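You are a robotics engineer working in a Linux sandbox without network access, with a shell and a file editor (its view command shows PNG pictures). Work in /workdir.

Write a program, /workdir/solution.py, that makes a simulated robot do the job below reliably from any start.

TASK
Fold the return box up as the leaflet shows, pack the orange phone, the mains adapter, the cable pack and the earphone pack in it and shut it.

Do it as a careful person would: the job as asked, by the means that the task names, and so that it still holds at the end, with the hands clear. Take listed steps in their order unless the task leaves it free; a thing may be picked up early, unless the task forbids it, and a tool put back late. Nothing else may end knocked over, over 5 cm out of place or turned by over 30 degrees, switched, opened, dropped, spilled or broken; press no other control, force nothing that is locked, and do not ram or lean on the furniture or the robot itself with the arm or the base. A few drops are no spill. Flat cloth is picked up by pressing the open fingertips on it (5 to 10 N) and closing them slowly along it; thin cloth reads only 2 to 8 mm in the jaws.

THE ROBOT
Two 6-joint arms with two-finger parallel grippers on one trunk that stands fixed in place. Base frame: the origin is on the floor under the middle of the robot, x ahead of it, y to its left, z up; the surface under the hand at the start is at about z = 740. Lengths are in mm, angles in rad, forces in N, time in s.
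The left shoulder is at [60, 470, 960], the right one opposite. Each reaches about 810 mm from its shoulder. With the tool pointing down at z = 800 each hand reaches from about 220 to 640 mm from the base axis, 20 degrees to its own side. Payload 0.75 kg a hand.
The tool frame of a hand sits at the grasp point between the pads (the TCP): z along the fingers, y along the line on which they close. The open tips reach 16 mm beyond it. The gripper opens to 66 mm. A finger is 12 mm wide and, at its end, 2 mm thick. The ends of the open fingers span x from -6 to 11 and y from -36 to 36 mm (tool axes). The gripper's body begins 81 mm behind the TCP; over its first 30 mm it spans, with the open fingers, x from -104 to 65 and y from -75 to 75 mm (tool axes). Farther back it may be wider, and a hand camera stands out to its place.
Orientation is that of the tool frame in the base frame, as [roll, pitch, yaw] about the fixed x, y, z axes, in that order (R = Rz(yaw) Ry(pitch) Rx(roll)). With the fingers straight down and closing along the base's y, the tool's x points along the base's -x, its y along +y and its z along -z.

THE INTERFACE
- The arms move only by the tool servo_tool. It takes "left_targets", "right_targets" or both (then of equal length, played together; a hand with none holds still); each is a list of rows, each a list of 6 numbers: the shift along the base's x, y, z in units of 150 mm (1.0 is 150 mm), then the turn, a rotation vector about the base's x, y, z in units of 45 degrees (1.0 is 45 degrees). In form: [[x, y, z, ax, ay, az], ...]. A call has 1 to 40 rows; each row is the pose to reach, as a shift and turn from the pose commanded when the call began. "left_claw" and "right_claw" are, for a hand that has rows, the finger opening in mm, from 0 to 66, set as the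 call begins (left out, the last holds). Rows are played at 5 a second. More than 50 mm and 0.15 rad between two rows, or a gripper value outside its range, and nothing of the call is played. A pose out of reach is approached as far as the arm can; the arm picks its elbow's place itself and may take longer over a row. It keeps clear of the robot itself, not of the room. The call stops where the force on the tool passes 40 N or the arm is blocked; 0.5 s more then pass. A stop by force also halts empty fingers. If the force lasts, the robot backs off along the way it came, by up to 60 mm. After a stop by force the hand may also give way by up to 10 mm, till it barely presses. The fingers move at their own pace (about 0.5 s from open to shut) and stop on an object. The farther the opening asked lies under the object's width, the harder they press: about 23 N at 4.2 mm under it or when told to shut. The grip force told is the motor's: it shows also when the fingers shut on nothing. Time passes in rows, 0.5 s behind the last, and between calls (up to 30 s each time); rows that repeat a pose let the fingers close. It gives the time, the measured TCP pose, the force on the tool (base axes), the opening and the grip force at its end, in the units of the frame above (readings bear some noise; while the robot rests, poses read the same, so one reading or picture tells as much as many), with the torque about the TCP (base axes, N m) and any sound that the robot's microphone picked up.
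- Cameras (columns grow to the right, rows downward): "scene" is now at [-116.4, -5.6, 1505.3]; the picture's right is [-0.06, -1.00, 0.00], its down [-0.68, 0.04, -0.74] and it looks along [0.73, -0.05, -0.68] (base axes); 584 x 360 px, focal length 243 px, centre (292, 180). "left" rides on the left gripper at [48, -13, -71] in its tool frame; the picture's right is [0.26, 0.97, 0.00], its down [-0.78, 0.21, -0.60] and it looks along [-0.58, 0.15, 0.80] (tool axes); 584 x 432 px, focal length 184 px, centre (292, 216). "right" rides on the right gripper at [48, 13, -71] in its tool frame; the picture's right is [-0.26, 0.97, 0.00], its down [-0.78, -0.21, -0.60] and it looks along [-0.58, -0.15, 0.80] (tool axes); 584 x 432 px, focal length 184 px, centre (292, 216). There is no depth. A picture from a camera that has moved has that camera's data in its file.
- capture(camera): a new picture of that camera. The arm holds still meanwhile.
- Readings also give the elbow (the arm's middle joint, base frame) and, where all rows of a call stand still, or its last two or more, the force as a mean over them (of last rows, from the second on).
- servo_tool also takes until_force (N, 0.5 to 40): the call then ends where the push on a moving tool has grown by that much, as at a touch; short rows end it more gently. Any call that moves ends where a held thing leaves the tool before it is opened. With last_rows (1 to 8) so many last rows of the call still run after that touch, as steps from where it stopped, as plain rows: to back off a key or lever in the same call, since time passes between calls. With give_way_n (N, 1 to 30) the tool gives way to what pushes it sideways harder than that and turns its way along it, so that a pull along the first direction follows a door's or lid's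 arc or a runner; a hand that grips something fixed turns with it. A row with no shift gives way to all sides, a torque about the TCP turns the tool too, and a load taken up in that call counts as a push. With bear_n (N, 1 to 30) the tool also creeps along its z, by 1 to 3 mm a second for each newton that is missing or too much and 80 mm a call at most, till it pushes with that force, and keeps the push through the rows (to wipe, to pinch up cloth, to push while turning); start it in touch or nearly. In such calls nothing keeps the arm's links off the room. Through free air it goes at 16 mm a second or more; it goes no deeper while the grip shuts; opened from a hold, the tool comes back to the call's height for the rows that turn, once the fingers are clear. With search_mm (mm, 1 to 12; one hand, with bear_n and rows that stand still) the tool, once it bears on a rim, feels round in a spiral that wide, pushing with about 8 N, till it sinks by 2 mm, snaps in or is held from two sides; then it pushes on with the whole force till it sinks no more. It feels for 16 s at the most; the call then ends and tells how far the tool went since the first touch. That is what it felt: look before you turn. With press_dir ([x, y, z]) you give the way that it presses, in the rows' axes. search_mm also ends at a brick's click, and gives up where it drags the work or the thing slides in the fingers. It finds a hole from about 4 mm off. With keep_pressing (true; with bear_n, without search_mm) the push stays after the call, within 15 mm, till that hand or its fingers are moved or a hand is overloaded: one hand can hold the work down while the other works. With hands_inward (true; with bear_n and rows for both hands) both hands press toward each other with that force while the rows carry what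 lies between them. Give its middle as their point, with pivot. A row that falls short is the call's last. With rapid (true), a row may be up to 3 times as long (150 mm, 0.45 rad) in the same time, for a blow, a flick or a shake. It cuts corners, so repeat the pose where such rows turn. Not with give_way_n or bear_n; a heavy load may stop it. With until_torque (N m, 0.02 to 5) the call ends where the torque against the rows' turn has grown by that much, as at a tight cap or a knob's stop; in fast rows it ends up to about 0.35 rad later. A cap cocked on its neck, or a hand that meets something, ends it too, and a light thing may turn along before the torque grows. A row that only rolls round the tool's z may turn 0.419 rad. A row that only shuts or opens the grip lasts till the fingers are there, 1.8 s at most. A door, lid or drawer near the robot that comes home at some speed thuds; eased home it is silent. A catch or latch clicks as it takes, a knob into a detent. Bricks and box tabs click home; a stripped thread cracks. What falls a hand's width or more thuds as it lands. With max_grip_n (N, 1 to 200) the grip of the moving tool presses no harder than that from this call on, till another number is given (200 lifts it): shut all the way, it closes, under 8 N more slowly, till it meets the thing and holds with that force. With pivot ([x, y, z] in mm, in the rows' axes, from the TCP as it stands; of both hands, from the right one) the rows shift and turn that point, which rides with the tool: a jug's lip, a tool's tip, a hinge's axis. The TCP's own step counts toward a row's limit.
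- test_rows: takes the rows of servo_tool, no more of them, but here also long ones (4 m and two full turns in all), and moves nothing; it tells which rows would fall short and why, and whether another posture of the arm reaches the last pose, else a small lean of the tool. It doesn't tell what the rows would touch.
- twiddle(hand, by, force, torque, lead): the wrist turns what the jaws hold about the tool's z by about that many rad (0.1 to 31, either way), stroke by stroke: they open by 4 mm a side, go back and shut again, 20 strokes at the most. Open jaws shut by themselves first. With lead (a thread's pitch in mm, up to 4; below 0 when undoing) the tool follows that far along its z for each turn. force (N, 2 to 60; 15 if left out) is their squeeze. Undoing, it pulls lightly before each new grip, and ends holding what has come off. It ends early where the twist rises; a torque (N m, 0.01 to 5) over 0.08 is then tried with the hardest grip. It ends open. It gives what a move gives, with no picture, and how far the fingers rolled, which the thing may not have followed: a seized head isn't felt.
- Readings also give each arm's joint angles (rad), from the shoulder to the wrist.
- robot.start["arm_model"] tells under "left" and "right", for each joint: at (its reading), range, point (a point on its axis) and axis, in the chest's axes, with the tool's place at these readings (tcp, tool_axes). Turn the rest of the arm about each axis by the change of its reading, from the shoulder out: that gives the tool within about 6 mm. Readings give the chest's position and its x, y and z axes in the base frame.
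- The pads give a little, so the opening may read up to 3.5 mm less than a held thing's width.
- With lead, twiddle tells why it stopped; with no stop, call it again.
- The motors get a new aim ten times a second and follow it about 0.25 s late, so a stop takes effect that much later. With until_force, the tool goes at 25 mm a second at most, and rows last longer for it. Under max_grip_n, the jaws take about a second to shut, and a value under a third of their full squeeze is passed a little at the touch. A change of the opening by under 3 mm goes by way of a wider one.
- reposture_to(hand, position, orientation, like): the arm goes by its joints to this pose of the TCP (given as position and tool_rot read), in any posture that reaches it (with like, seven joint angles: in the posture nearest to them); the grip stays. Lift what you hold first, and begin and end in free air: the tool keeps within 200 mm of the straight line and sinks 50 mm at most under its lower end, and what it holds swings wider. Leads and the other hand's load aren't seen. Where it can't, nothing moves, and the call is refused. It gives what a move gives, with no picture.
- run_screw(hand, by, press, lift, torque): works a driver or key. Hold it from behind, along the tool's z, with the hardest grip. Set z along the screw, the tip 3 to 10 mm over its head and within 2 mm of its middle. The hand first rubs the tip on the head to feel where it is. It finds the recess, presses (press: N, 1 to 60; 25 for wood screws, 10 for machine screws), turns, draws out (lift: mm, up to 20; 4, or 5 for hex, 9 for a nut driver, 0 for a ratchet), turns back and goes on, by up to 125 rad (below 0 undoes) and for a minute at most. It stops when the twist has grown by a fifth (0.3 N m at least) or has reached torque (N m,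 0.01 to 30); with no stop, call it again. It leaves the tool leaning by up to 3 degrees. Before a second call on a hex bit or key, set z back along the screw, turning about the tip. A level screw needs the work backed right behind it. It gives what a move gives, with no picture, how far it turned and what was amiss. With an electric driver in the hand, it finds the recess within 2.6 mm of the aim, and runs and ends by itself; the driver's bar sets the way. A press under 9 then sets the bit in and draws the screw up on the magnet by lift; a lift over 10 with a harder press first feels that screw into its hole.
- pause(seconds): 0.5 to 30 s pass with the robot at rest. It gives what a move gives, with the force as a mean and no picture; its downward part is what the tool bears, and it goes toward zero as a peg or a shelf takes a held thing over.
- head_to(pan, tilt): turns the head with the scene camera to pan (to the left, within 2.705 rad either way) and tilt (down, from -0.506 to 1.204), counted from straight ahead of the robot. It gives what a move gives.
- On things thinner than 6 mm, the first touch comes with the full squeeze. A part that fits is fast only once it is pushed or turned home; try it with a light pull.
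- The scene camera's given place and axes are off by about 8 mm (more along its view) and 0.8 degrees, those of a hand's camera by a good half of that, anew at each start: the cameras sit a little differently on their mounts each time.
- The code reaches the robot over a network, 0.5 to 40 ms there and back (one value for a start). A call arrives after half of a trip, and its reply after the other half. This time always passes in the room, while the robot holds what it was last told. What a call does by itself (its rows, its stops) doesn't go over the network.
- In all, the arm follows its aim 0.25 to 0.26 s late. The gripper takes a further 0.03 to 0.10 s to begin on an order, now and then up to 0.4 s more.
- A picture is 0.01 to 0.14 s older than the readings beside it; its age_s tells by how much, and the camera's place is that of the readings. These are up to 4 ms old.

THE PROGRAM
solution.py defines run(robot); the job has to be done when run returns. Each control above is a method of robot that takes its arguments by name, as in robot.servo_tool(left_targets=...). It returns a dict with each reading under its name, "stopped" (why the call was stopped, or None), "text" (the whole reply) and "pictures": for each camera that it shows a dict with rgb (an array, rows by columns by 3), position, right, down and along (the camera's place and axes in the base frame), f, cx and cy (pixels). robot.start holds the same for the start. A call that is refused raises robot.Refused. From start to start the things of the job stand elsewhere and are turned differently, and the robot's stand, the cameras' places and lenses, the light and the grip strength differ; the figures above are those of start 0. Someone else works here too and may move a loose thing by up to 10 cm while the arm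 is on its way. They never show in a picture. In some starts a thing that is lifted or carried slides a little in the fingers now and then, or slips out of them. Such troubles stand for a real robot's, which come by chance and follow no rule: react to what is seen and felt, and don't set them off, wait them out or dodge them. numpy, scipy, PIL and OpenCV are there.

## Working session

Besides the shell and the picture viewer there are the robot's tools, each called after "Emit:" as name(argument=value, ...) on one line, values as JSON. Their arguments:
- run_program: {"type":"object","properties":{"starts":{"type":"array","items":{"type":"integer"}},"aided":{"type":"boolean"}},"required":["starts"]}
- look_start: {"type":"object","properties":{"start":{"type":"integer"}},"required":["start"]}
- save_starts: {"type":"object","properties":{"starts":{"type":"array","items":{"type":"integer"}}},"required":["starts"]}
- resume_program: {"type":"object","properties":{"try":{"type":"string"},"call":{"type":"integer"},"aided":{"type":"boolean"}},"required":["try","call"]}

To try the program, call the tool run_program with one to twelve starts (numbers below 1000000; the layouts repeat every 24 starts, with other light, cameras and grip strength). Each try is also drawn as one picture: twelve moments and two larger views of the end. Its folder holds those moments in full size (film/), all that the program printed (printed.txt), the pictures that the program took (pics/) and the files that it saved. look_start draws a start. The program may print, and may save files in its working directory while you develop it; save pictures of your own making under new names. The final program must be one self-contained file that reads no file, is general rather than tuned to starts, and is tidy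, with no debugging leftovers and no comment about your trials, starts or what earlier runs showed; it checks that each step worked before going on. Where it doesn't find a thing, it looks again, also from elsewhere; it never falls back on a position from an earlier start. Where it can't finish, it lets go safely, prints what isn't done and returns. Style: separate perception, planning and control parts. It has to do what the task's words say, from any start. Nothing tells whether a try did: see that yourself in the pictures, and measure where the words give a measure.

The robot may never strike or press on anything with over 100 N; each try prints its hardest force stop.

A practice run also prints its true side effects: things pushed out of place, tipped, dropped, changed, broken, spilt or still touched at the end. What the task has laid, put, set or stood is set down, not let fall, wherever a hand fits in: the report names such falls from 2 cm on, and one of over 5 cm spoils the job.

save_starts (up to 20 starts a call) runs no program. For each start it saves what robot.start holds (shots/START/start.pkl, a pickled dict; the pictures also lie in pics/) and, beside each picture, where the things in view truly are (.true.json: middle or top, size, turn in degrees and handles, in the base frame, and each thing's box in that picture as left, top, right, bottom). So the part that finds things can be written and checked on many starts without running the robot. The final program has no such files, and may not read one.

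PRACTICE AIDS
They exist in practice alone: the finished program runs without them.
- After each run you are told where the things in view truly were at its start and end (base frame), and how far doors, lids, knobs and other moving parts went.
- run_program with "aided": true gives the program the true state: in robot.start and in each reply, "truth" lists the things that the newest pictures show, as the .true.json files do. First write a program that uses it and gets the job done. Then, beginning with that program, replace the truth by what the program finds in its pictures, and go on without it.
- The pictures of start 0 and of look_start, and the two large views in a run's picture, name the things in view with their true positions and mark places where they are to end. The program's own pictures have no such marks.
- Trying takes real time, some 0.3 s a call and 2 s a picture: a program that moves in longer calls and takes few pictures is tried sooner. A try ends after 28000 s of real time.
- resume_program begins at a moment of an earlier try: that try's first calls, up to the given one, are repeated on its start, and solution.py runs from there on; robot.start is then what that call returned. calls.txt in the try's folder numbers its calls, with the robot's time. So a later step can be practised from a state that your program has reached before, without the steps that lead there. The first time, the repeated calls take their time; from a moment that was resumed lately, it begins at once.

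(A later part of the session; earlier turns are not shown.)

```bash
cd /workdir && cat src/job.py src/packer.py src/hands.py
```

```text
from eyes import *
from folder import *
from packer import *


class Unfinished(Exception):
    """The job cannot go on."""


class Job:
    """The steps in the leaflet's order. Each is checked in the pictures and tried again if it did not take."""

    def __init__(self, robot):
        self.arms = Arms(robot)
        self.eyes = Eyes(robot, self.arms)
        self.hands = Hands(self.arms, self.eyes)
        self.packer = Packer(self.hands)
        self.box, self.folder, self.layout = self.eyes.box, None, None
        self.packed = []

    def review(self):
        """With the hands out of the way, look the box over."""
        self.hands.park()
        if not self.eyes.find_box(5.0):
            raise Unfinished("the box is not in sight")

    def step(self, task, done, work, tries=4, needed=True):
        """Work till done(n) holds; it may ask for less after n tries."""
        for count in range(tries + 1):
            if done(count):
                return
            if count < tries:
                try:
                    work()
                    self.review()
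                except Trouble as trouble:
                    print(f"Trouble while trying to {task}: {trouble}")
                    self.box.mistrust()
                    self.hands.withdraw()
                    self.review()
        if needed:
            raise Unfinished(f"could not {task}")

    def lies_at(self, place, count):
        miss = difference(place, self.box.place)
        return np.linalg.norm(miss[:2]) < 7 + 3 * count and np.degrees(abs(miss[5])) < 3 + 1.5 * count

    def short(self, names, angle):
        return [name for name in names if self.box.angles[name] < angle or not self.box.knows([name])]

    def stands(self, names, angle, slack=3.0):
        return lambda count: not self.short(names, angle - slack * count)

    def find_loose_items(self):
        self.eyes.read_table()
        missing = self.eyes.find_items([name for name in ITEMS if name not in self.packed])
        if missing:
            print("Not in sight:", ", ".join(missing))

    def get_ready(self):
        """Find the blank, and let each hand's camera learn its arm's errors from it."""
        self.hands.park()
        if not self.eyes.find_blank():
            raise Unfinished("the blank is not in sight")
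        for hand in HANDS:
            for pose in survey_poses(hand, apply(self.box.place, [0, 61, 0])):
                self.arms.go({hand: pose}, rest=2)
                self.eyes.look(hand, 0.0)
            self.arms.go({hand: PARKING[hand]})
        self.review()
        self.find_loose_items()
        self.folder = Folder(self.hands)
        self.layout = Layout(self.eyes.table, self.box, self.eyes.items)

    def make_room(self):
        def in_the_way():
            area = self.layout.work_area()
            return [name for name, pose in self.eyes.items.items() if (footprint(item_corners(name, pose)) & area).any()]

        def is_clear(count):
            if count:
                self.find_loose_items()
            return not in_the_way()

        self.step("make room for the blank", is_clear,
                  lambda: self.packer.set_aside(in_the_way()[0], self.layout.work_area()), 7, needed=False)

    def place_blank(self):
        self.step("lay the blank straight", lambda count: self.lies_at(self.layout.home, count),
                  lambda: self.folder.drag_blank(self.layout.home), needed=False)

    def keep_blank(self, slack=4):
        if not self.lies_at(self.layout.home, slack):
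            self.place_blank()

    def place_box(self, place):
        self.step("slide the box", lambda count: self.lies_at(place, count), lambda: self.folder.slide_box(place), 3, needed=False)

    def fold_sides(self):
        def work():
            self.keep_blank(2)
            self.folder.fold_side(side)

        for side in SIDES:
            self.step(f"fold up the {side} side", self.stands([f"{side} side"], 83), work, 5)

    def fold_ears(self):
        front, back = ([f"{side} {end} ear" for side in SIDES] for end in ("front", "back"))
        self.keep_blank()
        self.step("fold in the back ears", self.stands(back, 84), lambda: self.folder.fold_back_ears(self.short(back, 84)))
        self.step("fold in the front ears", self.stands(front, 72), lambda: self.folder.fold_front_ears(self.short(front, 72)))

    def fold_front(self):
        self.keep_blank()
        self.step("lock the front wall", lambda count: self.folder.clicks() and not self.short(["front wall"], 80),
                  self.folder.fold_front, 4)
        for name, angle in LOCKED.items():
            self.box.expect(name, angle, FIRM / 2)

    def crease_lid(self):
        self.place_box(self.layout.lid)
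        for side in SIDES:
            self.step(f"crease the {side} wing", self.stands([f"{side} wing"], 91, 1.5), lambda: self.folder.crease_wing(side), 5)
        self.step("crease the flap", self.stands(["flap"], 58), self.folder.crease_flap, 5)

    def raise_back(self):
        ears = [f"{side} back ear" for side in SIDES]
        self.place_box(self.layout.closing)
        self.step("square the back ears", self.stands(ears, 89, 2.0), lambda: self.folder.fold_back_ears(self.short(ears, 89)), 2, False)
        self.step("raise the back wall", self.stands(["back wall"], 34, 2.0), self.folder.raise_back)

    def pack_item(self, name):
        def is_in(count):
            self.find_loose_items()
            return name in self.eyes.items and lies_inside(name, self.eyes.items[name], self.box.place, count / 2)

        def work():
            if name not in self.eyes.items:
                raise Trouble(f"the {name} is not in sight")
            pose = self.eyes.items[name]
            hand = nearer_hand(pose)
            if packing_grip(name, pose, hand, self.arms[hand].chain):
                self.packer.pack(name, hand)
            else:
                self.packer.set_aside(name, box_footprint([self.box.place], self.box.angles, 50.0))

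        self.step(f"pack the {name}", is_in, work, 6)
        self.packed.append(name)

    def pack(self):
        self.place_box(self.layout.packing)
        for name in SLOTS:
            self.pack_item(name)
        self.eyes.items.clear()
        self.place_box(self.layout.closing)

    def shut(self):
        def work():
            self.folder.shut()
            self.review()
            self.folder.inspect_lid()

        self.step("shut the box", lambda count: self.box.knows(["back wall", "lid"]) and self.folder.lid_slope() > 175, work)

    STAGES = ("get_ready", "make_room", "place_blank", "fold_sides", "fold_ears", "fold_front", "crease_lid",
              "raise_back", "pack", "shut")


def run(robot):
    job, stages = Job(robot), list(Job.STAGES)
    try:
        while stages:
            getattr(job, stages[0])()
            stages.pop(0)
    except Exception as reason:
        job.hands.withdraw()
        print(f"Stopped: {reason}. Not done: {', '.join(stages).replace('_', ' ')}.")
    else:
        print("The box is folded, packed and shut.")
from hands import *

LOW_CARRY, OVER_WALL = 30.0, 88.0


class Packer:
    """Picks the items up and sets them down, and carries them no higher than it must."""

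    def __init__(self, hands):
        self.hands, self.arms, self.eyes, self.box = hands, hands.arms, hands.eyes, hands.box

    def move(self, hand, poses, speed=30.0, **options):
        starts = [self.arms[hand].goal] + poses
        self.arms.follow({hand: [p for a, b in zip(starts, poses) for p in line(a, b, speed)]}, **options)

    def in_box(self, name):
        return self.eyes.items[name][2, 3] > TABLE_Z + 1

    def pick(self, name, hand, choose):
        """Look at the item from above till it stays where it was seen, then take it. Return the grip."""
        arm, height = self.arms[hand], 85.0
        arm.contact = np.array([TIP_X, 0.0, TIP_Z])
        for _ in range(6):
            pose = self.eyes.items[name]
            grip = choose(name, pose, hand, arm.chain)
            if grip is None:
                raise Trouble(f"the {name} lies too far out")
            self.move(hand, [raised(grip.tool, height)], claws={hand: WIDE})
            if not self.eyes.see_item(hand, name):
                raise Trouble(f"the {name} is not where it was")
            stayed = np.linalg.norm(self.eyes.items[name][:2, 3] - pose[:2, 3]) < 14
            if stayed and height < 85:
                break
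            height = 85.0 if not stayed else 58.0 if self.in_box(name) else 38.0
        grip = choose(name, self.eyes.items[name], hand, arm.chain) or grip
        opening = min(WIDE, grip.width + (10 if self.in_box(name) else 20))
        self.move(hand, [raised(grip.tool, height - 8)], 10.0, claws={hand: opening})
        self.move(hand, [grip.tool], 8.0, touch=[hand])
        if arm.pose()[2, 3] > grip.tool[2, 3] + 7:
            raise Trouble(f"a finger came down on the {name}")
        self.arms.follow({hand: []}, {hand: 0.0}, touch=[hand], rest=3)
        if abs(arm.opening - grip.width + 1) > 5:
            raise Trouble(f"the {name} is not in the grip")
        self.arms.carrying = True
        self.eyes.items.pop(name)
        return grip

    def holds(self, grip):
        return self.arms[grip.hand].opening > grip.width - 8

    def carry(self, grip, poses, speed=22.0):
        """Take the item through these poses; if the hand is stopped on the way, set it down where it is."""
        try:
            self.move(grip.hand, [grip.tool_for(pose) for pose in poses], speed)
        except Trouble:
            self.arms.follow({grip.hand: []}, touch=[grip.hand], rest=3)
            if self.holds(grip):
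                self.arms.touch_down([grip.hand], 90.0)
            raise
        if not self.holds(grip):
            raise Trouble(f"the {grip.name} slipped out")

    def regauge(self, grip):
        """The item may have slid between the fingers."""
        tool = self.arms[grip.hand].pose()
        held = tool @ grip.in_hand
        slid = self.eyes.see_held(grip.hand, grip.name, upright(*held[:2, 3], heading(held[:3, 0]), held[2, 3]))
        grip.in_hand = grip.in_hand @ frame(None, (slid, 0, 0))

    def put(self, grip, pose):
        hand, arm = grip.hand, self.arms[grip.hand]
        self.carry(grip, [raised(pose, 10.0)], 12.0)
        self.arms.carrying = False
        self.move(hand, [raised(grip.tool_for(pose), -0.5)], 4.0, touch=[hand])
        self.arms.follow({hand: []}, {hand: arm.opening + 8}, touch=[hand], rest=2)
        self.eyes.items[grip.name] = pose
        self.move(hand, [raised(arm.goal, 60.0)], 14.0)

    def set_aside(self, name, keep_clear):
        """Move an item to the nearest free place outside these ground cells."""
        hand, table = nearer_hand(self.eyes.items[name]), self.eyes.table
        bare = table.bare | (footprint(item_corners(name, self.eyes.items[name]), 20.0) & (clearance(table.top) > 6))
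        for other, pose in self.eyes.items.items():
            bare &= ~footprint(item_corners(other, pose), 8.0) | (other == name)
        grip = self.pick(name, hand, any_grip)
        lift = OVER_WALL if grip.item[2, 3] > TABLE_Z + 1 else LOW_CARRY
        spot = free_spot(grip, bare & ~keep_clear, bare | box_footprint([self.box.place], {}, 20.0), self.arms[hand].chain)
        spot = grip.item if spot is None else spot
        self.carry(grip, [raised(grip.item, lift), raised(spot, lift)])
        self.put(grip, spot)

    def pack(self, name, hand):
        grip = self.pick(name, hand, packing_grip)
        slot = slot_pose(name, self.box.place, hand)
        if grip.item[2, 3] > TABLE_Z + 1:
            way = [raised(grip.item, LOW_CARRY)]
        else:
            gate = gate_pose(name, self.box.place, hand)
            way = [raised(grip.item, LOW_CARRY), raised(gate, LOW_CARRY), raised(gate, OVER_WALL)]
        self.carry(grip, way + [raised(slot, OVER_WALL - 35 * (len(way) == 1))])
        self.regauge(grip)
        slot = slot_pose(name, self.box.place, hand)
        self.carry(grip, [raised(slot, 50.0)], 14.0)
        self.put(grip, slot)
from ctl import *
from layout import *


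class Hands:
    """Plays stances, given in the box's frame, on the two arms."""

    def __init__(self, arms, eyes):
        self.arms, self.eyes, self.box = arms, eyes, eyes.box
        self.level = {hand: 0.0 for hand in HANDS}
        self.stance = {}
        self.holder, self.press = None, np.zeros(3)

    def pose(self, hand, stance, place=None):
        arm = self.arms[hand]
        pose, arm.contact = stance.pose(self.box.place if place is None else place, hand)
        return raised(pose, self.level[hand])

    def tip(self, hand):
        """Where the working fingertip is, in the box's frame."""
        arm = self.arms[hand]
        point = np.array([arm.contact[0], np.sign(arm.contact[1]) * arm.opening / 2, arm.contact[2]])
        return apply(inverse(self.box.place) @ arm.pose(), point) - self.level[hand] * UP

    def look(self, hand, shift=3.0):
        if self.eyes.look(hand, shift) is False:
            raise Trouble("the box is not where it was")

    def nudge(self, hand, shifts, claw=None, **options):
        self.arms.nudge(hand, np.array(shifts, float) @ self.box.place[:3, :3].T, claw, **options)

    def set_fingers(self, hand, opening, rows=3, **options):
        self.nudge(hand, np.zeros((rows, 3)), opening, **options)
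        self.stance[hand] = self.stance[hand].but(opening=opening)

    def play(self, stances, rest=1, touch=()):
        """One row for each stance. A hand that holds the blank leans against the other's push."""
        stances = dict(stances)
        if self.holder and self.holder not in stances:
            (rows,), hold = stances.values(), self.stance[self.holder]
            stances[self.holder] = [hold.but(push=self.press - 0.7 * s.push * [1, 1, 0]) for s in rows]
        count = max(len(row) for row in stances.values())
        cuts = [i for i in range(1, count) if any(row[i].opening != row[i - 1].opening for row in stances.values())]
        for first, end in zip([0] + cuts, cuts + [count]):
            part = {h: row[first:end] for h, row in stances.items()}
            paths = {h: [] if h == self.holder else [self.pose(h, s) for s in row] for h, row in part.items()}
            push = {h: [self.box.place[:3, :3] @ s.push for s in row] for h, row in part.items()}
            claws = {h: row[0].opening for h, row in part.items() if row[0].opening != self.stance[h].opening}
            self.stance.update({h: row[-1] for h, row in part.items()})
            self.arms.follow(paths, claws, push, touch, rest if end == count else 0)

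    def work(self, hand, stances, group=4):
        """Play stances in touch with the card, with a short halt after every few."""
        for first in range(0, len(stances), group):
            self.play({hand: stances[first:first + group]}, rest=0, touch=[hand])

    def guide(self, hand, stances, press=14.0, shove=10.0):
        """Play row by row, and lean against whatever keeps the fingertip off its path."""
        arm, axes, extra = self.arms[hand], self.box.place[:3, :3], np.zeros(3)
        for stance in stances:
            self.play({hand: [stance.but(push=stance.push + axes.T @ extra)]}, rest=0, touch=[hand])
            error = apply(arm.goal, arm.contact) - apply(arm.pose(), arm.contact)
            stiffness = np.linalg.inv(arm.compliance())
            if (extra + 0.6 * stiffness @ error)[2] < -press:
                error[2] = 0.0
            extra = np.clip(extra + 0.6 * stiffness @ error, [-shove, -shove, -press], [shove, shove, 4.0])

    def go(self, stances, speed=30.0, **options):
        claws = {h: s.opening for h, s in stances.items() if s.opening != self.stance[h].opening}
        self.stance.update(stances)
        self.arms.go({h: self.pose(h, s) for h, s in stances.items()}, speed, claws=claws, **options)

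    def ease(self):
        """The holding hand lets up by degrees, so that it does not drag the blank."""
        arm, self.holder = self.arms[self.holder], None
        arm.settle()
        self.arms.follow({arm.hand: []}, push={arm.hand: [arm.push * part for part in (0.8, 0.6, 0.45, 0.3, 0.15, 0)]},
                         touch=[arm.hand], rest=5)

    def rise(self, hands, height):
        """Raise the hands till their lowest fingertips are at least that far over the table."""
        if self.holder in hands:
            self.ease()
        lows = {h: apply(self.arms[h].goal, block(TIP_X, (-WIDE / 2, WIDE / 2), TIP_Z))[:, 2].min() for h in hands}
        goals = {h: raised(self.arms[h].goal, TABLE_Z + height - low) for h, low in lows.items() if low < TABLE_Z + height - 1}
        if goals:
            self.arms.go(goals, 20.0)

    def travel(self, stances, height=85.0, speed=12.0):
        """Up, across and down again to the stances, without their push."""
        self.rise(stances, height)
        overs = {h: self.pose(h, s.but(max(0.0, height - s.tip[2]) * UP)) for h, s in stances.items()}
        self.arms.go(overs, claws={h: s.opening for h, s in stances.items()})
        self.stance.update(stances)
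        if any(s.tip[2] < height for s in stances.values()):
            self.go(stances, speed)

    def approach(self, hand, stance, over, height=85.0):
        """Go to so many mm over a stance and look at the box from there."""
        self.travel({hand: stance.but(over * UP)}, height)
        self.look(hand)

    def land(self, stances, depth=16.0):
        """From just above, bring the fingertips down on what lies at the stances."""
        self.go({h: s.but(7 * UP) for h, s in stances.items()}, 6.0)
        for hand in self.arms.touch_down(list(stances), depth):
            wanted = self.pose(hand, stances[hand])
            error = (apply(self.arms[hand].pose(), self.arms[hand].contact) - apply(wanted, self.arms[hand].contact))[2]
            if error + self.level[hand] > 9:
                raise Trouble("a finger came down on something")
            self.level[hand] = float(np.clip(self.level[hand] + error, -4, 4))

    def hold(self, hand, stance, press=23.0):
        """Press the blank down with one hand; the push stays till that hand is moved."""
        self.travel({hand: stance.but(22 * UP)})
        self.land({hand: stance})
        arm, push = self.arms[hand], 0.8 * press
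        for _ in range(4):
            self.arms.follow({hand: []}, push={hand: -push * UP}, rest=2)
            lack = press - arm.force[2]
            if abs(lack) < 2.5:
                break
            push = min(push + 1.2 * lack, 2 * press)
        self.holder, self.press, self.stance[hand] = hand, arm.push, stance
        self.box.loosen(4.0)

    def park(self):
        """Take both hands out of the scene camera's way."""
        if self.holder:
            self.rise([h for h in HANDS if h != self.holder], 100.0)
        self.rise(HANDS, 100.0)
        self.arms.go(PARKING, 45.0, claws={hand: WIDE for hand in HANDS}, max_grip_n=200)
        self.level = {hand: 0.0 for hand in HANDS}

    def withdraw(self):
        """After trouble: let go, draw both hands back along their fingers and park them."""
        self.holder, self.arms.carrying = None, False
        for _ in range(4):
            try:
                for arm in self.arms.arm.values():
                    arm.settle()
                    claws = {arm.hand: min(arm.opening + 10, WIDE)} if arm.grip > 3 and arm.opening > 1.5 else {}
                    self.arms.follow({arm.hand: []}, claws, touch=[arm.hand], rest=2, max_grip_n=200)
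                    if arm.goal[2, 3] < TABLE_Z + 150:
                        self.arms.go({arm.hand: arm.goal @ frame(None, (0, 0, -45))}, 10.0)
                return self.park()
            except Trouble as trouble:
                print("While drawing back:", trouble)
```

```bash
cd /workdir && cat src/folder.py
```

```text
from hands import *


class Folder:
    """Folds the blank and shuts the box. The front hand is the one on the side of the front wall."""

    def __init__(self, hands):
        self.hands, self.arms, self.box = hands, hands.arms, hands.box
        self.front, self.back = HANDS[::int(self.box.mirror)]
        self.tops = {}
        self.rolled = 0.0       # about how far the inner wall's crease has been bent

    def angles(self, names):
        return [self.box.angles[name] for name in names]

    def top_for(self, name, usual, want, most):
        """How far to bend a crease: the usual angle first, and then as much more as it fell short."""
        if name in self.tops and self.box.angles[name] > want / 2:
            usual = max(usual, min(self.tops[name] + (want - self.box.angles[name]) / CREASE_KEEPS, most))
        self.tops[name] = usual
        return usual

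    def drag_blank(self, goal):
        """Both hands press on the flat blank and slide it."""
        hands = self.hands
        holds = {self.front: hold_stance(0, -108, (0, -25), 8), self.back: hold_stance(0, 160, (0, 20), 8)}
        hands.travel({h: s.but(25 * UP) for h, s in holds.items()})
        hands.look(self.front)
        hands.land(holds)
        hands.play({h: [s.but(push=s.push / 2), s] for h, s in holds.items()})
        paths = {h: [hands.pose(h, s, place) for place in slide_path(self.box.place, goal, 6.0)] for h, s in holds.items()}
        push = {h: holds[h].push + 7 * unit(path[-1][:3, 3] - self.arms[h].goal[:3, 3]) * [1, 1, 0] for h, path in paths.items()}
        self.box.moved_to(goal, 10.0)
        self.arms.follow(paths, push=push)
        for hand in HANDS:
            self.arms[hand].settle()

    def prise(self, hand, edge, top, grip):
        """One finger comes down beside an edge; as the fingers close, its pad takes hold and lifts the edge.

        A run of panels buckles under the squeeze. It is lifted briskly, so that it does so at the crease nearer the base.
        """
        hands, arm, flat = self.hands, self.arms[hand], np.zeros(len(top))
        hands.land({hand: edge.stance(flat, gap=5.0)}, depth=14.0)
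        hands.nudge(hand, [-edge.outward * min(k, 8) for k in range(2, 18, 2)], 0, max_grip_n=grip)
        shift = (hands.tip(hand) - edge.corner(flat)) * [1, 1, 0]
        rows, stride = [s.but(shift) for s in edge.prise(top, grip, arm.opening)], len(top)
        for name, angle in zip(edge.names, top):
            self.box.expect(name, 0.3 * angle, 20.0 if angle == max(top) else 5.0)
        hands.stance[hand] = rows[0]
        hands.work(hand, rows[:8])
        hands.work(hand, rows[:7:-stride][::-1], 4 * stride)
        hands.nudge(hand, np.zeros((8 + 2 * stride, 3)))
        hands.set_fingers(hand, WIDE, 2, max_grip_n=200)
        hands.go({hand: edge.stance(np.array(top) * 0.6, gap=14.0).but(15 * UP)}, 10.0)

    def see_edge(self, hand, edge):
        """Look at an edge's panels, from ever farther off till their angles are clear."""
        beside = edge.stance(np.zeros(len(edge.names)), gap=14.0).but(20 * UP)
        for distance in (45.0, 90.0, 140.0):
            self.hands.travel({hand: beside.back(distance)}, 50.0)
            self.hands.look(hand)
            if self.box.knows(edge.names):
                return
        raise Trouble(f"the {edge.names[-1]} is not seen clearly")

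    def lift_edge(self, hand, edge, top, height, grip):
        """Prise at an edge till it stands this high off the table."""
        for count in range(7):
            if count:
                self.prise(hand, edge, top, grip)
            self.see_edge(hand, edge)
            if edge.corner(self.angles(edge.names))[2] > height:
                return
        raise Trouble(f"the {edge.names[-1]} does not lift")

    def fold_edge(self, hand, edge, top, ramp=RAMP):
        """Lift a panel by its free edge, and bend it far enough over for the crease to take a set."""
        hands, (name,) = self.hands, edge.names
        self.lift_edge(hand, edge, [34.0], 6.0, 10.0)
        rest = self.box.angles[name]
        rows = edge.sweep([[rest], [top]], ramp)
        hands.travel({hand: edge.stance([rest], 10.0, 8.0)}, 20.0 if rest < 25 else 60.0, 6.0)
        self.box.expect(name, rest_after(top - 10), 20.0)
        for ear in carried_by(name)[1:]:
            self.box.expect(ear, -14.0, 8.0)
        hands.play({hand: [rows[0].but(edge.outward * 3, push=-2 * UP)] + rows}, rest=3)
        self.arms.wait(4)
        back = int(0.5 * len(rows) * top / (top - rest)) + 2
        hands.play({hand: [s.but(push=(0, 0, 0), opening=rows[-1].opening) for s in rows[::-1][1:back]]}, touch=[hand])
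        hands.rise([hand], 85.0)
        hands.look(hand)

    def fold_side(self, side):
        name = f"{side} side"
        if side == "near":
            self.hands.hold(self.back, hold_stance(-45, 32, (0, 42)))
            self.fold_edge(self.front, Edge([name], 8 * EY, (0, -25)), self.top_for(name, 151, 86, 170))
        else:
            self.hands.hold(self.front, hold_stance(40, 15, (0, -35)))
            self.fold_edge(self.back, Edge([name], 45 * EY, (0, 36)), self.top_for(name, 165, 88, 180))

    def swing_ear(self, hand, name, top):
        def swing():
            return ear_swing(name, self.box.angles[PANELS[name].parent] + 2, self.box.angles[name], top)

        hands = self.hands
        hands.approach(hand, swing()[0], 55.0)
        rows = swing()
        hands.go({hand: rows[0]}, 12.0)
        self.box.expect(name, rest_after(top - 5), 20.0)
        self.box.expect(PANELS[name].parent, self.box.angles[PANELS[name].parent] - 3, 4.0)
        hands.work(hand, rows, 3)
        self.arms.wait(4)
        hands.play({hand: rows[-2:-11:-1]}, touch=[hand])
        hands.rise([hand], 85.0)
        hands.look(hand)

    def fold_front_ears(self, names):
        self.hands.hold(self.back, hold_stance(0, 105, (0, 25)), 16.0)
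        for name in names:
            self.swing_ear(self.front, name, self.top_for(name, 146, 85, 165))
        for side in SIDES:
            self.square_side(side)

    def square_side(self, side):
        """Working the ears has pulled the side outward; leaning out, it would hold them too high."""
        hands, hand, rows = self.hands, self.front, side_push(side)
        hands.travel({hand: rows[0]})
        hands.work(hand, rows[1:] + rows[-1:] * 4, 9)
        hands.play({hand: rows[::-1]})
        self.box.expect(f"{side} side", 85.0, 4.0)
        hands.rise([hand], 85.0)
        hands.look(hand)

    def fold_back_ears(self, names):
        """They must stand square, or the back wall jams on their tips."""
        if self.box.angles["front wall"] > 60:
            self.grip_wall()
        else:
            self.hands.hold(self.front, hold_stance(0, -108, (0, -25)), 16.0)
        for name in names:
            self.swing_ear(self.back, name, self.top_for(name, 164, 93, 172))
        if not self.hands.holder:
            self.let_wall_go()

    def raise_front(self):
        hands, hand, edge = self.hands, self.front, Edge(FRONT, 0 * EY, (8, 0))
        self.lift_edge(hand, edge, [0.0, 34.0, 20.0], 3.0, 7.5)
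        rows = plough(edge, 110.0, 78.0, 108.0)
        hands.travel({hand: rows[0].but(22 * UP)}, 25.0)
        hands.land({hand: rows[0]})
        for name, angle, spread in zip(FRONT, [50.0] + self.angles(FRONT[1:]), (20.0, 5.0, 4.0)):
            self.box.expect(name, angle, spread)
        hands.work(hand, rows)
        self.arms.wait(3)
        hands.play({hand: [s.but(push=(0, 0, 0)) for s in rows[:-12:-1]]}, touch=[hand])
        hands.go({hand: hands.stance[hand].but(-25 * EY + 20 * UP)})

    def roll_front(self):
        hands, hand, rest = self.hands, self.front, self.angles(FRONT)
        rows = roll_over(rest) if sum(rest[1:]) < 75 else roll_again(rest[0])
        hands.travel({hand: rows[0].but(-9 * EY + 5 * UP)}, 110.0)
        self.rolled = max(self.rolled, rest[2], 5.0)
        self.doubt_front()
        hands.guide(hand, rows, 9.0, 5.0)

    def draw_tabs(self):
        """The inner finger reaches down behind the inner wall and draws it in against the ears."""
        hands, hand = self.hands, self.front
        hands.guide(hand, reach_behind(hands.stance[hand].tip[2]))
        if hands.tip(hand)[2] > 30:
            raise Trouble("the inner wall does not go down")
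        self.rolled = 75.0
        self.doubt_front()
        hands.work(hand, pinch_wall(), 1)

    def seat_tabs(self, grip):
        """The pinching fingers slide down and drag the tabs into their slots; shut, they then press on the wall's ridge."""
        hands, hand, arm = self.hands, self.front, self.arms[self.front]
        hands.set_fingers(hand, 0.0, max_grip_n=11)
        if arm.opening > 14:
            raise Trouble("the inner wall does not come in")
        light = max(arm.opening + (PADS_SHARE * arm.grip - grip) / GRIP_RATE, 0.0)
        hands.set_fingers(hand, light, 5, max_grip_n=200)
        x, y, top = hands.tip(hand)
        pinch = Stance((x, y + 4, 0), (0, 3), EX, opening=light)
        hands.play({hand: [pinch.but(max(top - 2 * k, 4) * UP, push=-min(k / 3, 2.8) * grip * UP) for k in range(1, 12)]})
        arm.settle()
        self.arms.follow({hand: []}, push={hand: -4 * UP}, rest=2)
        hands.set_fingers(hand, 24.0)
        hands.play({hand: [Stance((x, y + 4, z), (0, 0), EX, opening=24.0) for z in (8, 18, 32, 48, 65)]})
        self.press_ridge(0, y + 7)
        for along, inward in ((0, 4), (54, 7), (-54, 7)):
            if self.clicks() == 1 or not (self.clicks() or along):
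                self.press_ridge(along, y + inward)

    def press_ridge(self, x, y):
        presses = [(62, 0), (59, 0), (56, 0)] + [(52, force) for force in (4, 8, 12, 16, 20, 24, 24, 12)] + [(55, 0), (65, 0)]
        self.hands.go({self.front: Stance((x, y, 65), (0, 0), EX)}, rest=2)
        self.hands.play({self.front: [Stance((x, y, z), (0, 0), EX, push=-force * UP) for z, force in presses]})

    def clicks(self):
        return self.arms.heard.count("click")

    def see_front(self):
        """After a failed try the front may stand in many ways; they are best told apart from its end."""
        self.hands.travel({self.front: Stance((105, -105, 115), (14, -4), EX, opening=WIDE)}, 115.0)
        self.doubt_front()
        self.hands.look(self.front)

    def doubt_front(self):
        for name, angle, spread in zip(FRONT, (55, 50, self.rolled), (20, 15, 11)):
            self.box.expect(name, angle, spread)

    def fold_front(self):
        hands, hand = self.hands, self.front
        hands.hold(self.back, hold_stance(0, 42, (0, 44)).but(opening=30.0), 21.0)
        if self.box.angles["front wall"] < 80:
            for side in SIDES:
                if self.box.angles[f"{side} side"] < 81:
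                    self.square_side(side)
        if self.rolled:
            self.see_front()
        if self.box.angles["front wall"] < 35:
            self.raise_front()
            hands.travel({hand: Stance((0, -150, 110), (8, -10), EX, opening=WIDE)})
            hands.look(hand)
        if self.box.angles["front wall"] < 35 or not self.box.knows(FRONT[:1]):
            raise Trouble("the front wall is not seen to rise")
        if self.box.angles["front wall"] < 80:
            self.roll_front()
        else:
            hands.travel({hand: reach_behind(50.0)[0].but(10 * UP)}, 110.0)
        self.draw_tabs()
        self.seat_tabs(5.0)
        if self.clicks():
            for name, angle in LOCKED.items():
                self.box.expect(name, angle, 8.0 if name == "front wall" else 2.0)

    def grip_wall(self):
        hands, hand = self.hands, self.front
        hands.approach(hand, wall_grip(), 50.0)
        hands.go({hand: wall_grip()}, 10.0)
        hands.play({hand: [wall_grip(0.0)]}, rest=3, touch=[hand])
        if not 3 < self.arms[hand].opening < 14:
            raise Trouble("the front wall is not in the grip")

    def let_wall_go(self):
        self.hands.set_fingers(self.front, wall_grip().opening)

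    def slide_box(self, goal):
        self.grip_wall()
        path = [self.hands.pose(self.front, wall_grip(0.0), place) for place in slide_path(self.box.place, goal, 10.0)]
        self.box.moved_to(goal, 9.0)
        self.arms.follow({self.front: path}, touch=[self.front])
        self.let_wall_go()

    def crease_wing(self, side):
        name = f"{side} wing"
        if side == "near":
            self.hands.hold(self.back, hold_stance(-60, 220, (0, 42)))
            self.fold_edge(self.front, Edge([name], 0 * EY, (0, -30)), self.top_for(name, 175, 96, 182))
        else:
            self.hands.hold(self.front, hold_stance(0, 172, (0, -43)))
            self.fold_edge(self.back, Edge([name], 28 * EY, (0, 40)), self.top_for(name, 167, 96, 182))

    def crease_flap(self):
        """The flap stays short of square: pressing on the front wall, it will keep the lid shut."""
        self.hands.hold(self.front, hold_stance(0, 172, (0, -43)))
        self.fold_edge(self.back, Edge(["flap"], 0 * EY, (10, 0), 24.0), self.top_for("flap", 122, 68, 135), 30.0)

    def lift_by_flap(self):
        hands, hand = self.hands, self.back
        back, flap = self.angles(["back wall", "flap"])
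        hands.approach(hand, on_flap(back, flap, 30.0), 45.0)
        back, flap = self.angles(["back wall", "flap"])
        hands.go({hand: on_flap(back, flap, 30.0)}, 10.0)
        rows = [on_flap(b, f, 0.0, pull) for b, f, pull in blend([(back, flap, 0), (back + 4, flap - 2, 5), (50, flap - 9, 5)], 7.0)]
        hands.play({hand: rows[:1] * 3}, touch=[hand])
        self.box.expect("back wall", 14.0, 9.0)
        self.box.expect("lid", 1.0, 3.0)
        hands.work(hand, rows, 3)
        self.arms.wait(3)
        hands.play({hand: rows[-2:4:-1] + [on_flap(20, flap, 36.0)] * 3}, touch=[hand])
        hands.go({hand: on_flap(20, flap, 36.0).but((0, -20, 45))})
        hands.look(hand)

    def raise_back(self):
        hands, hand = self.hands, self.back
        self.grip_wall()
        if self.box.angles["back wall"] < 9:
            self.lift_by_flap()
        if self.box.angles["back wall"] < 7:
            raise Trouble("the lid does not lift")
        rows = push_lid([(6, 0), (20, 20), (92, 20)])
        hands.travel({hand: rows[0].but(60 * EY)}, 150.0 + 2 * max(0.0, self.box.angles["back wall"] - 20))
        self.box.expect("back wall", 44.0, 14.0)
        self.box.expect("lid", 7.0, 5.0)
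        hands.work(hand, rows, 2)
        self.arms.wait(4)
        hands.play({hand: rows[:4:-1]}, touch=[hand])
        hands.go({hand: rows[5].but(60 * EY)})
        self.let_wall_go()

    def bring_lid(self):
        """The back hand pushes the lid over, while the front one keeps the box from sliding."""
        hands, front, back = self.hands, self.front, self.back
        hands.approach(front, backstop(-1).but(-15 * EY), 60.0, 120.0)
        wall, lid = self.angles(["back wall", "lid"])
        rows = tip_lid(wall, lid)
        hands.go({front: backstop(-1).but(-8 * EY)}, 12.0)
        hands.go({front: backstop(-1)}, 5.0)
        hands.travel({back: rows[0].but(60 * EY)}, 240.0)
        hands.work(back, rows, 3)
        self.box.expect("back wall", 89.0, 2.0)
        self.box.expect("lid", 62.0, 8.0)

    def tuck_flap(self):
        """The front hand takes over the lid, bends the flap in and lowers it behind the front wall."""
        hands, front, back = self.hands, self.front, self.back
        hands.go({front: backstop(-1).but((0, -60, 10))})
        hands.travel({front: astride_corner(62, self.box.angles["flap"], 5.0).but((0, -35, 25))}, 135.0)
        hands.look(front)
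        lid, flap = self.angles(["lid", "flap"])
        over = astride_corner(lid - 1, flap, 5.0)
        hands.rise([front], over.tip[2] + 22)
        hands.go({front: over.but(22 * UP)}, 15.0)
        hands.go({front: over}, 8.0, touch=[front])
        hands.go({back: hands.stance[back].but((0, 70, 10))})
        hands.travel({back: backstop(1).but(12 * EY)}, 70.0)
        hands.go({back: backstop(1).but(-1 * EY)}, 5.0, touch=[back])
        self.box.expect("lid", lid - 3, 4.0)
        self.box.expect("flap", flap + 2, 4.0)
        hands.look(front, 4.0)
        for lid, bend in ((64, flap + 5), (64, 90), (64, 104), (64, 117), (68, 117), (72, 117), (76, 116), (79, 114)):
            hands.play({front: [astride_corner(lid, bend, push=3.0)]}, touch=[front])
        hands.play({front: lower_lid()}, touch=[front])
        self.arms.wait(6)

    def press_lid(self):
        hands, hand = self.hands, self.front
        press = Stance((0, -45, 51), (0, -25), EY, opening=WIDE, lowest=True)
        hands.travel({self.back: backstop(1).but(4 * EY)}, 120.0)
        hands.travel({hand: press.but(60 * UP)}, 120.0)
        hands.go({hand: press}, 6.0, touch=[hand])
        hands.play({hand: [press.but(push=-8 * UP)]}, rest=2)
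        self.arms.wait(4)

    def lid_slope(self):
        return sum(self.angles(["back wall", "lid"]))

    def shut(self):
        """A lid that stays nearly down has its flap in, and only needs pressing."""
        try:
            if self.lid_slope() < 160:
                self.bring_lid()
                self.tuck_flap()
            else:
                self.press_lid()
            self.hands.go({self.back: backstop(1).but(25 * EY)})
            self.hands.rise(HANDS, 150.0)
        finally:
            self.box.expect("back wall", 75.0, 14.0)
            self.box.expect("lid", 70.0, 22.0)
            self.box.expect("flap", 80.0, 5.5)

    def inspect_lid(self):
        self.hands.approach(self.front, backstop(-1).but(-25 * EY), 60.0, 120.0)
```

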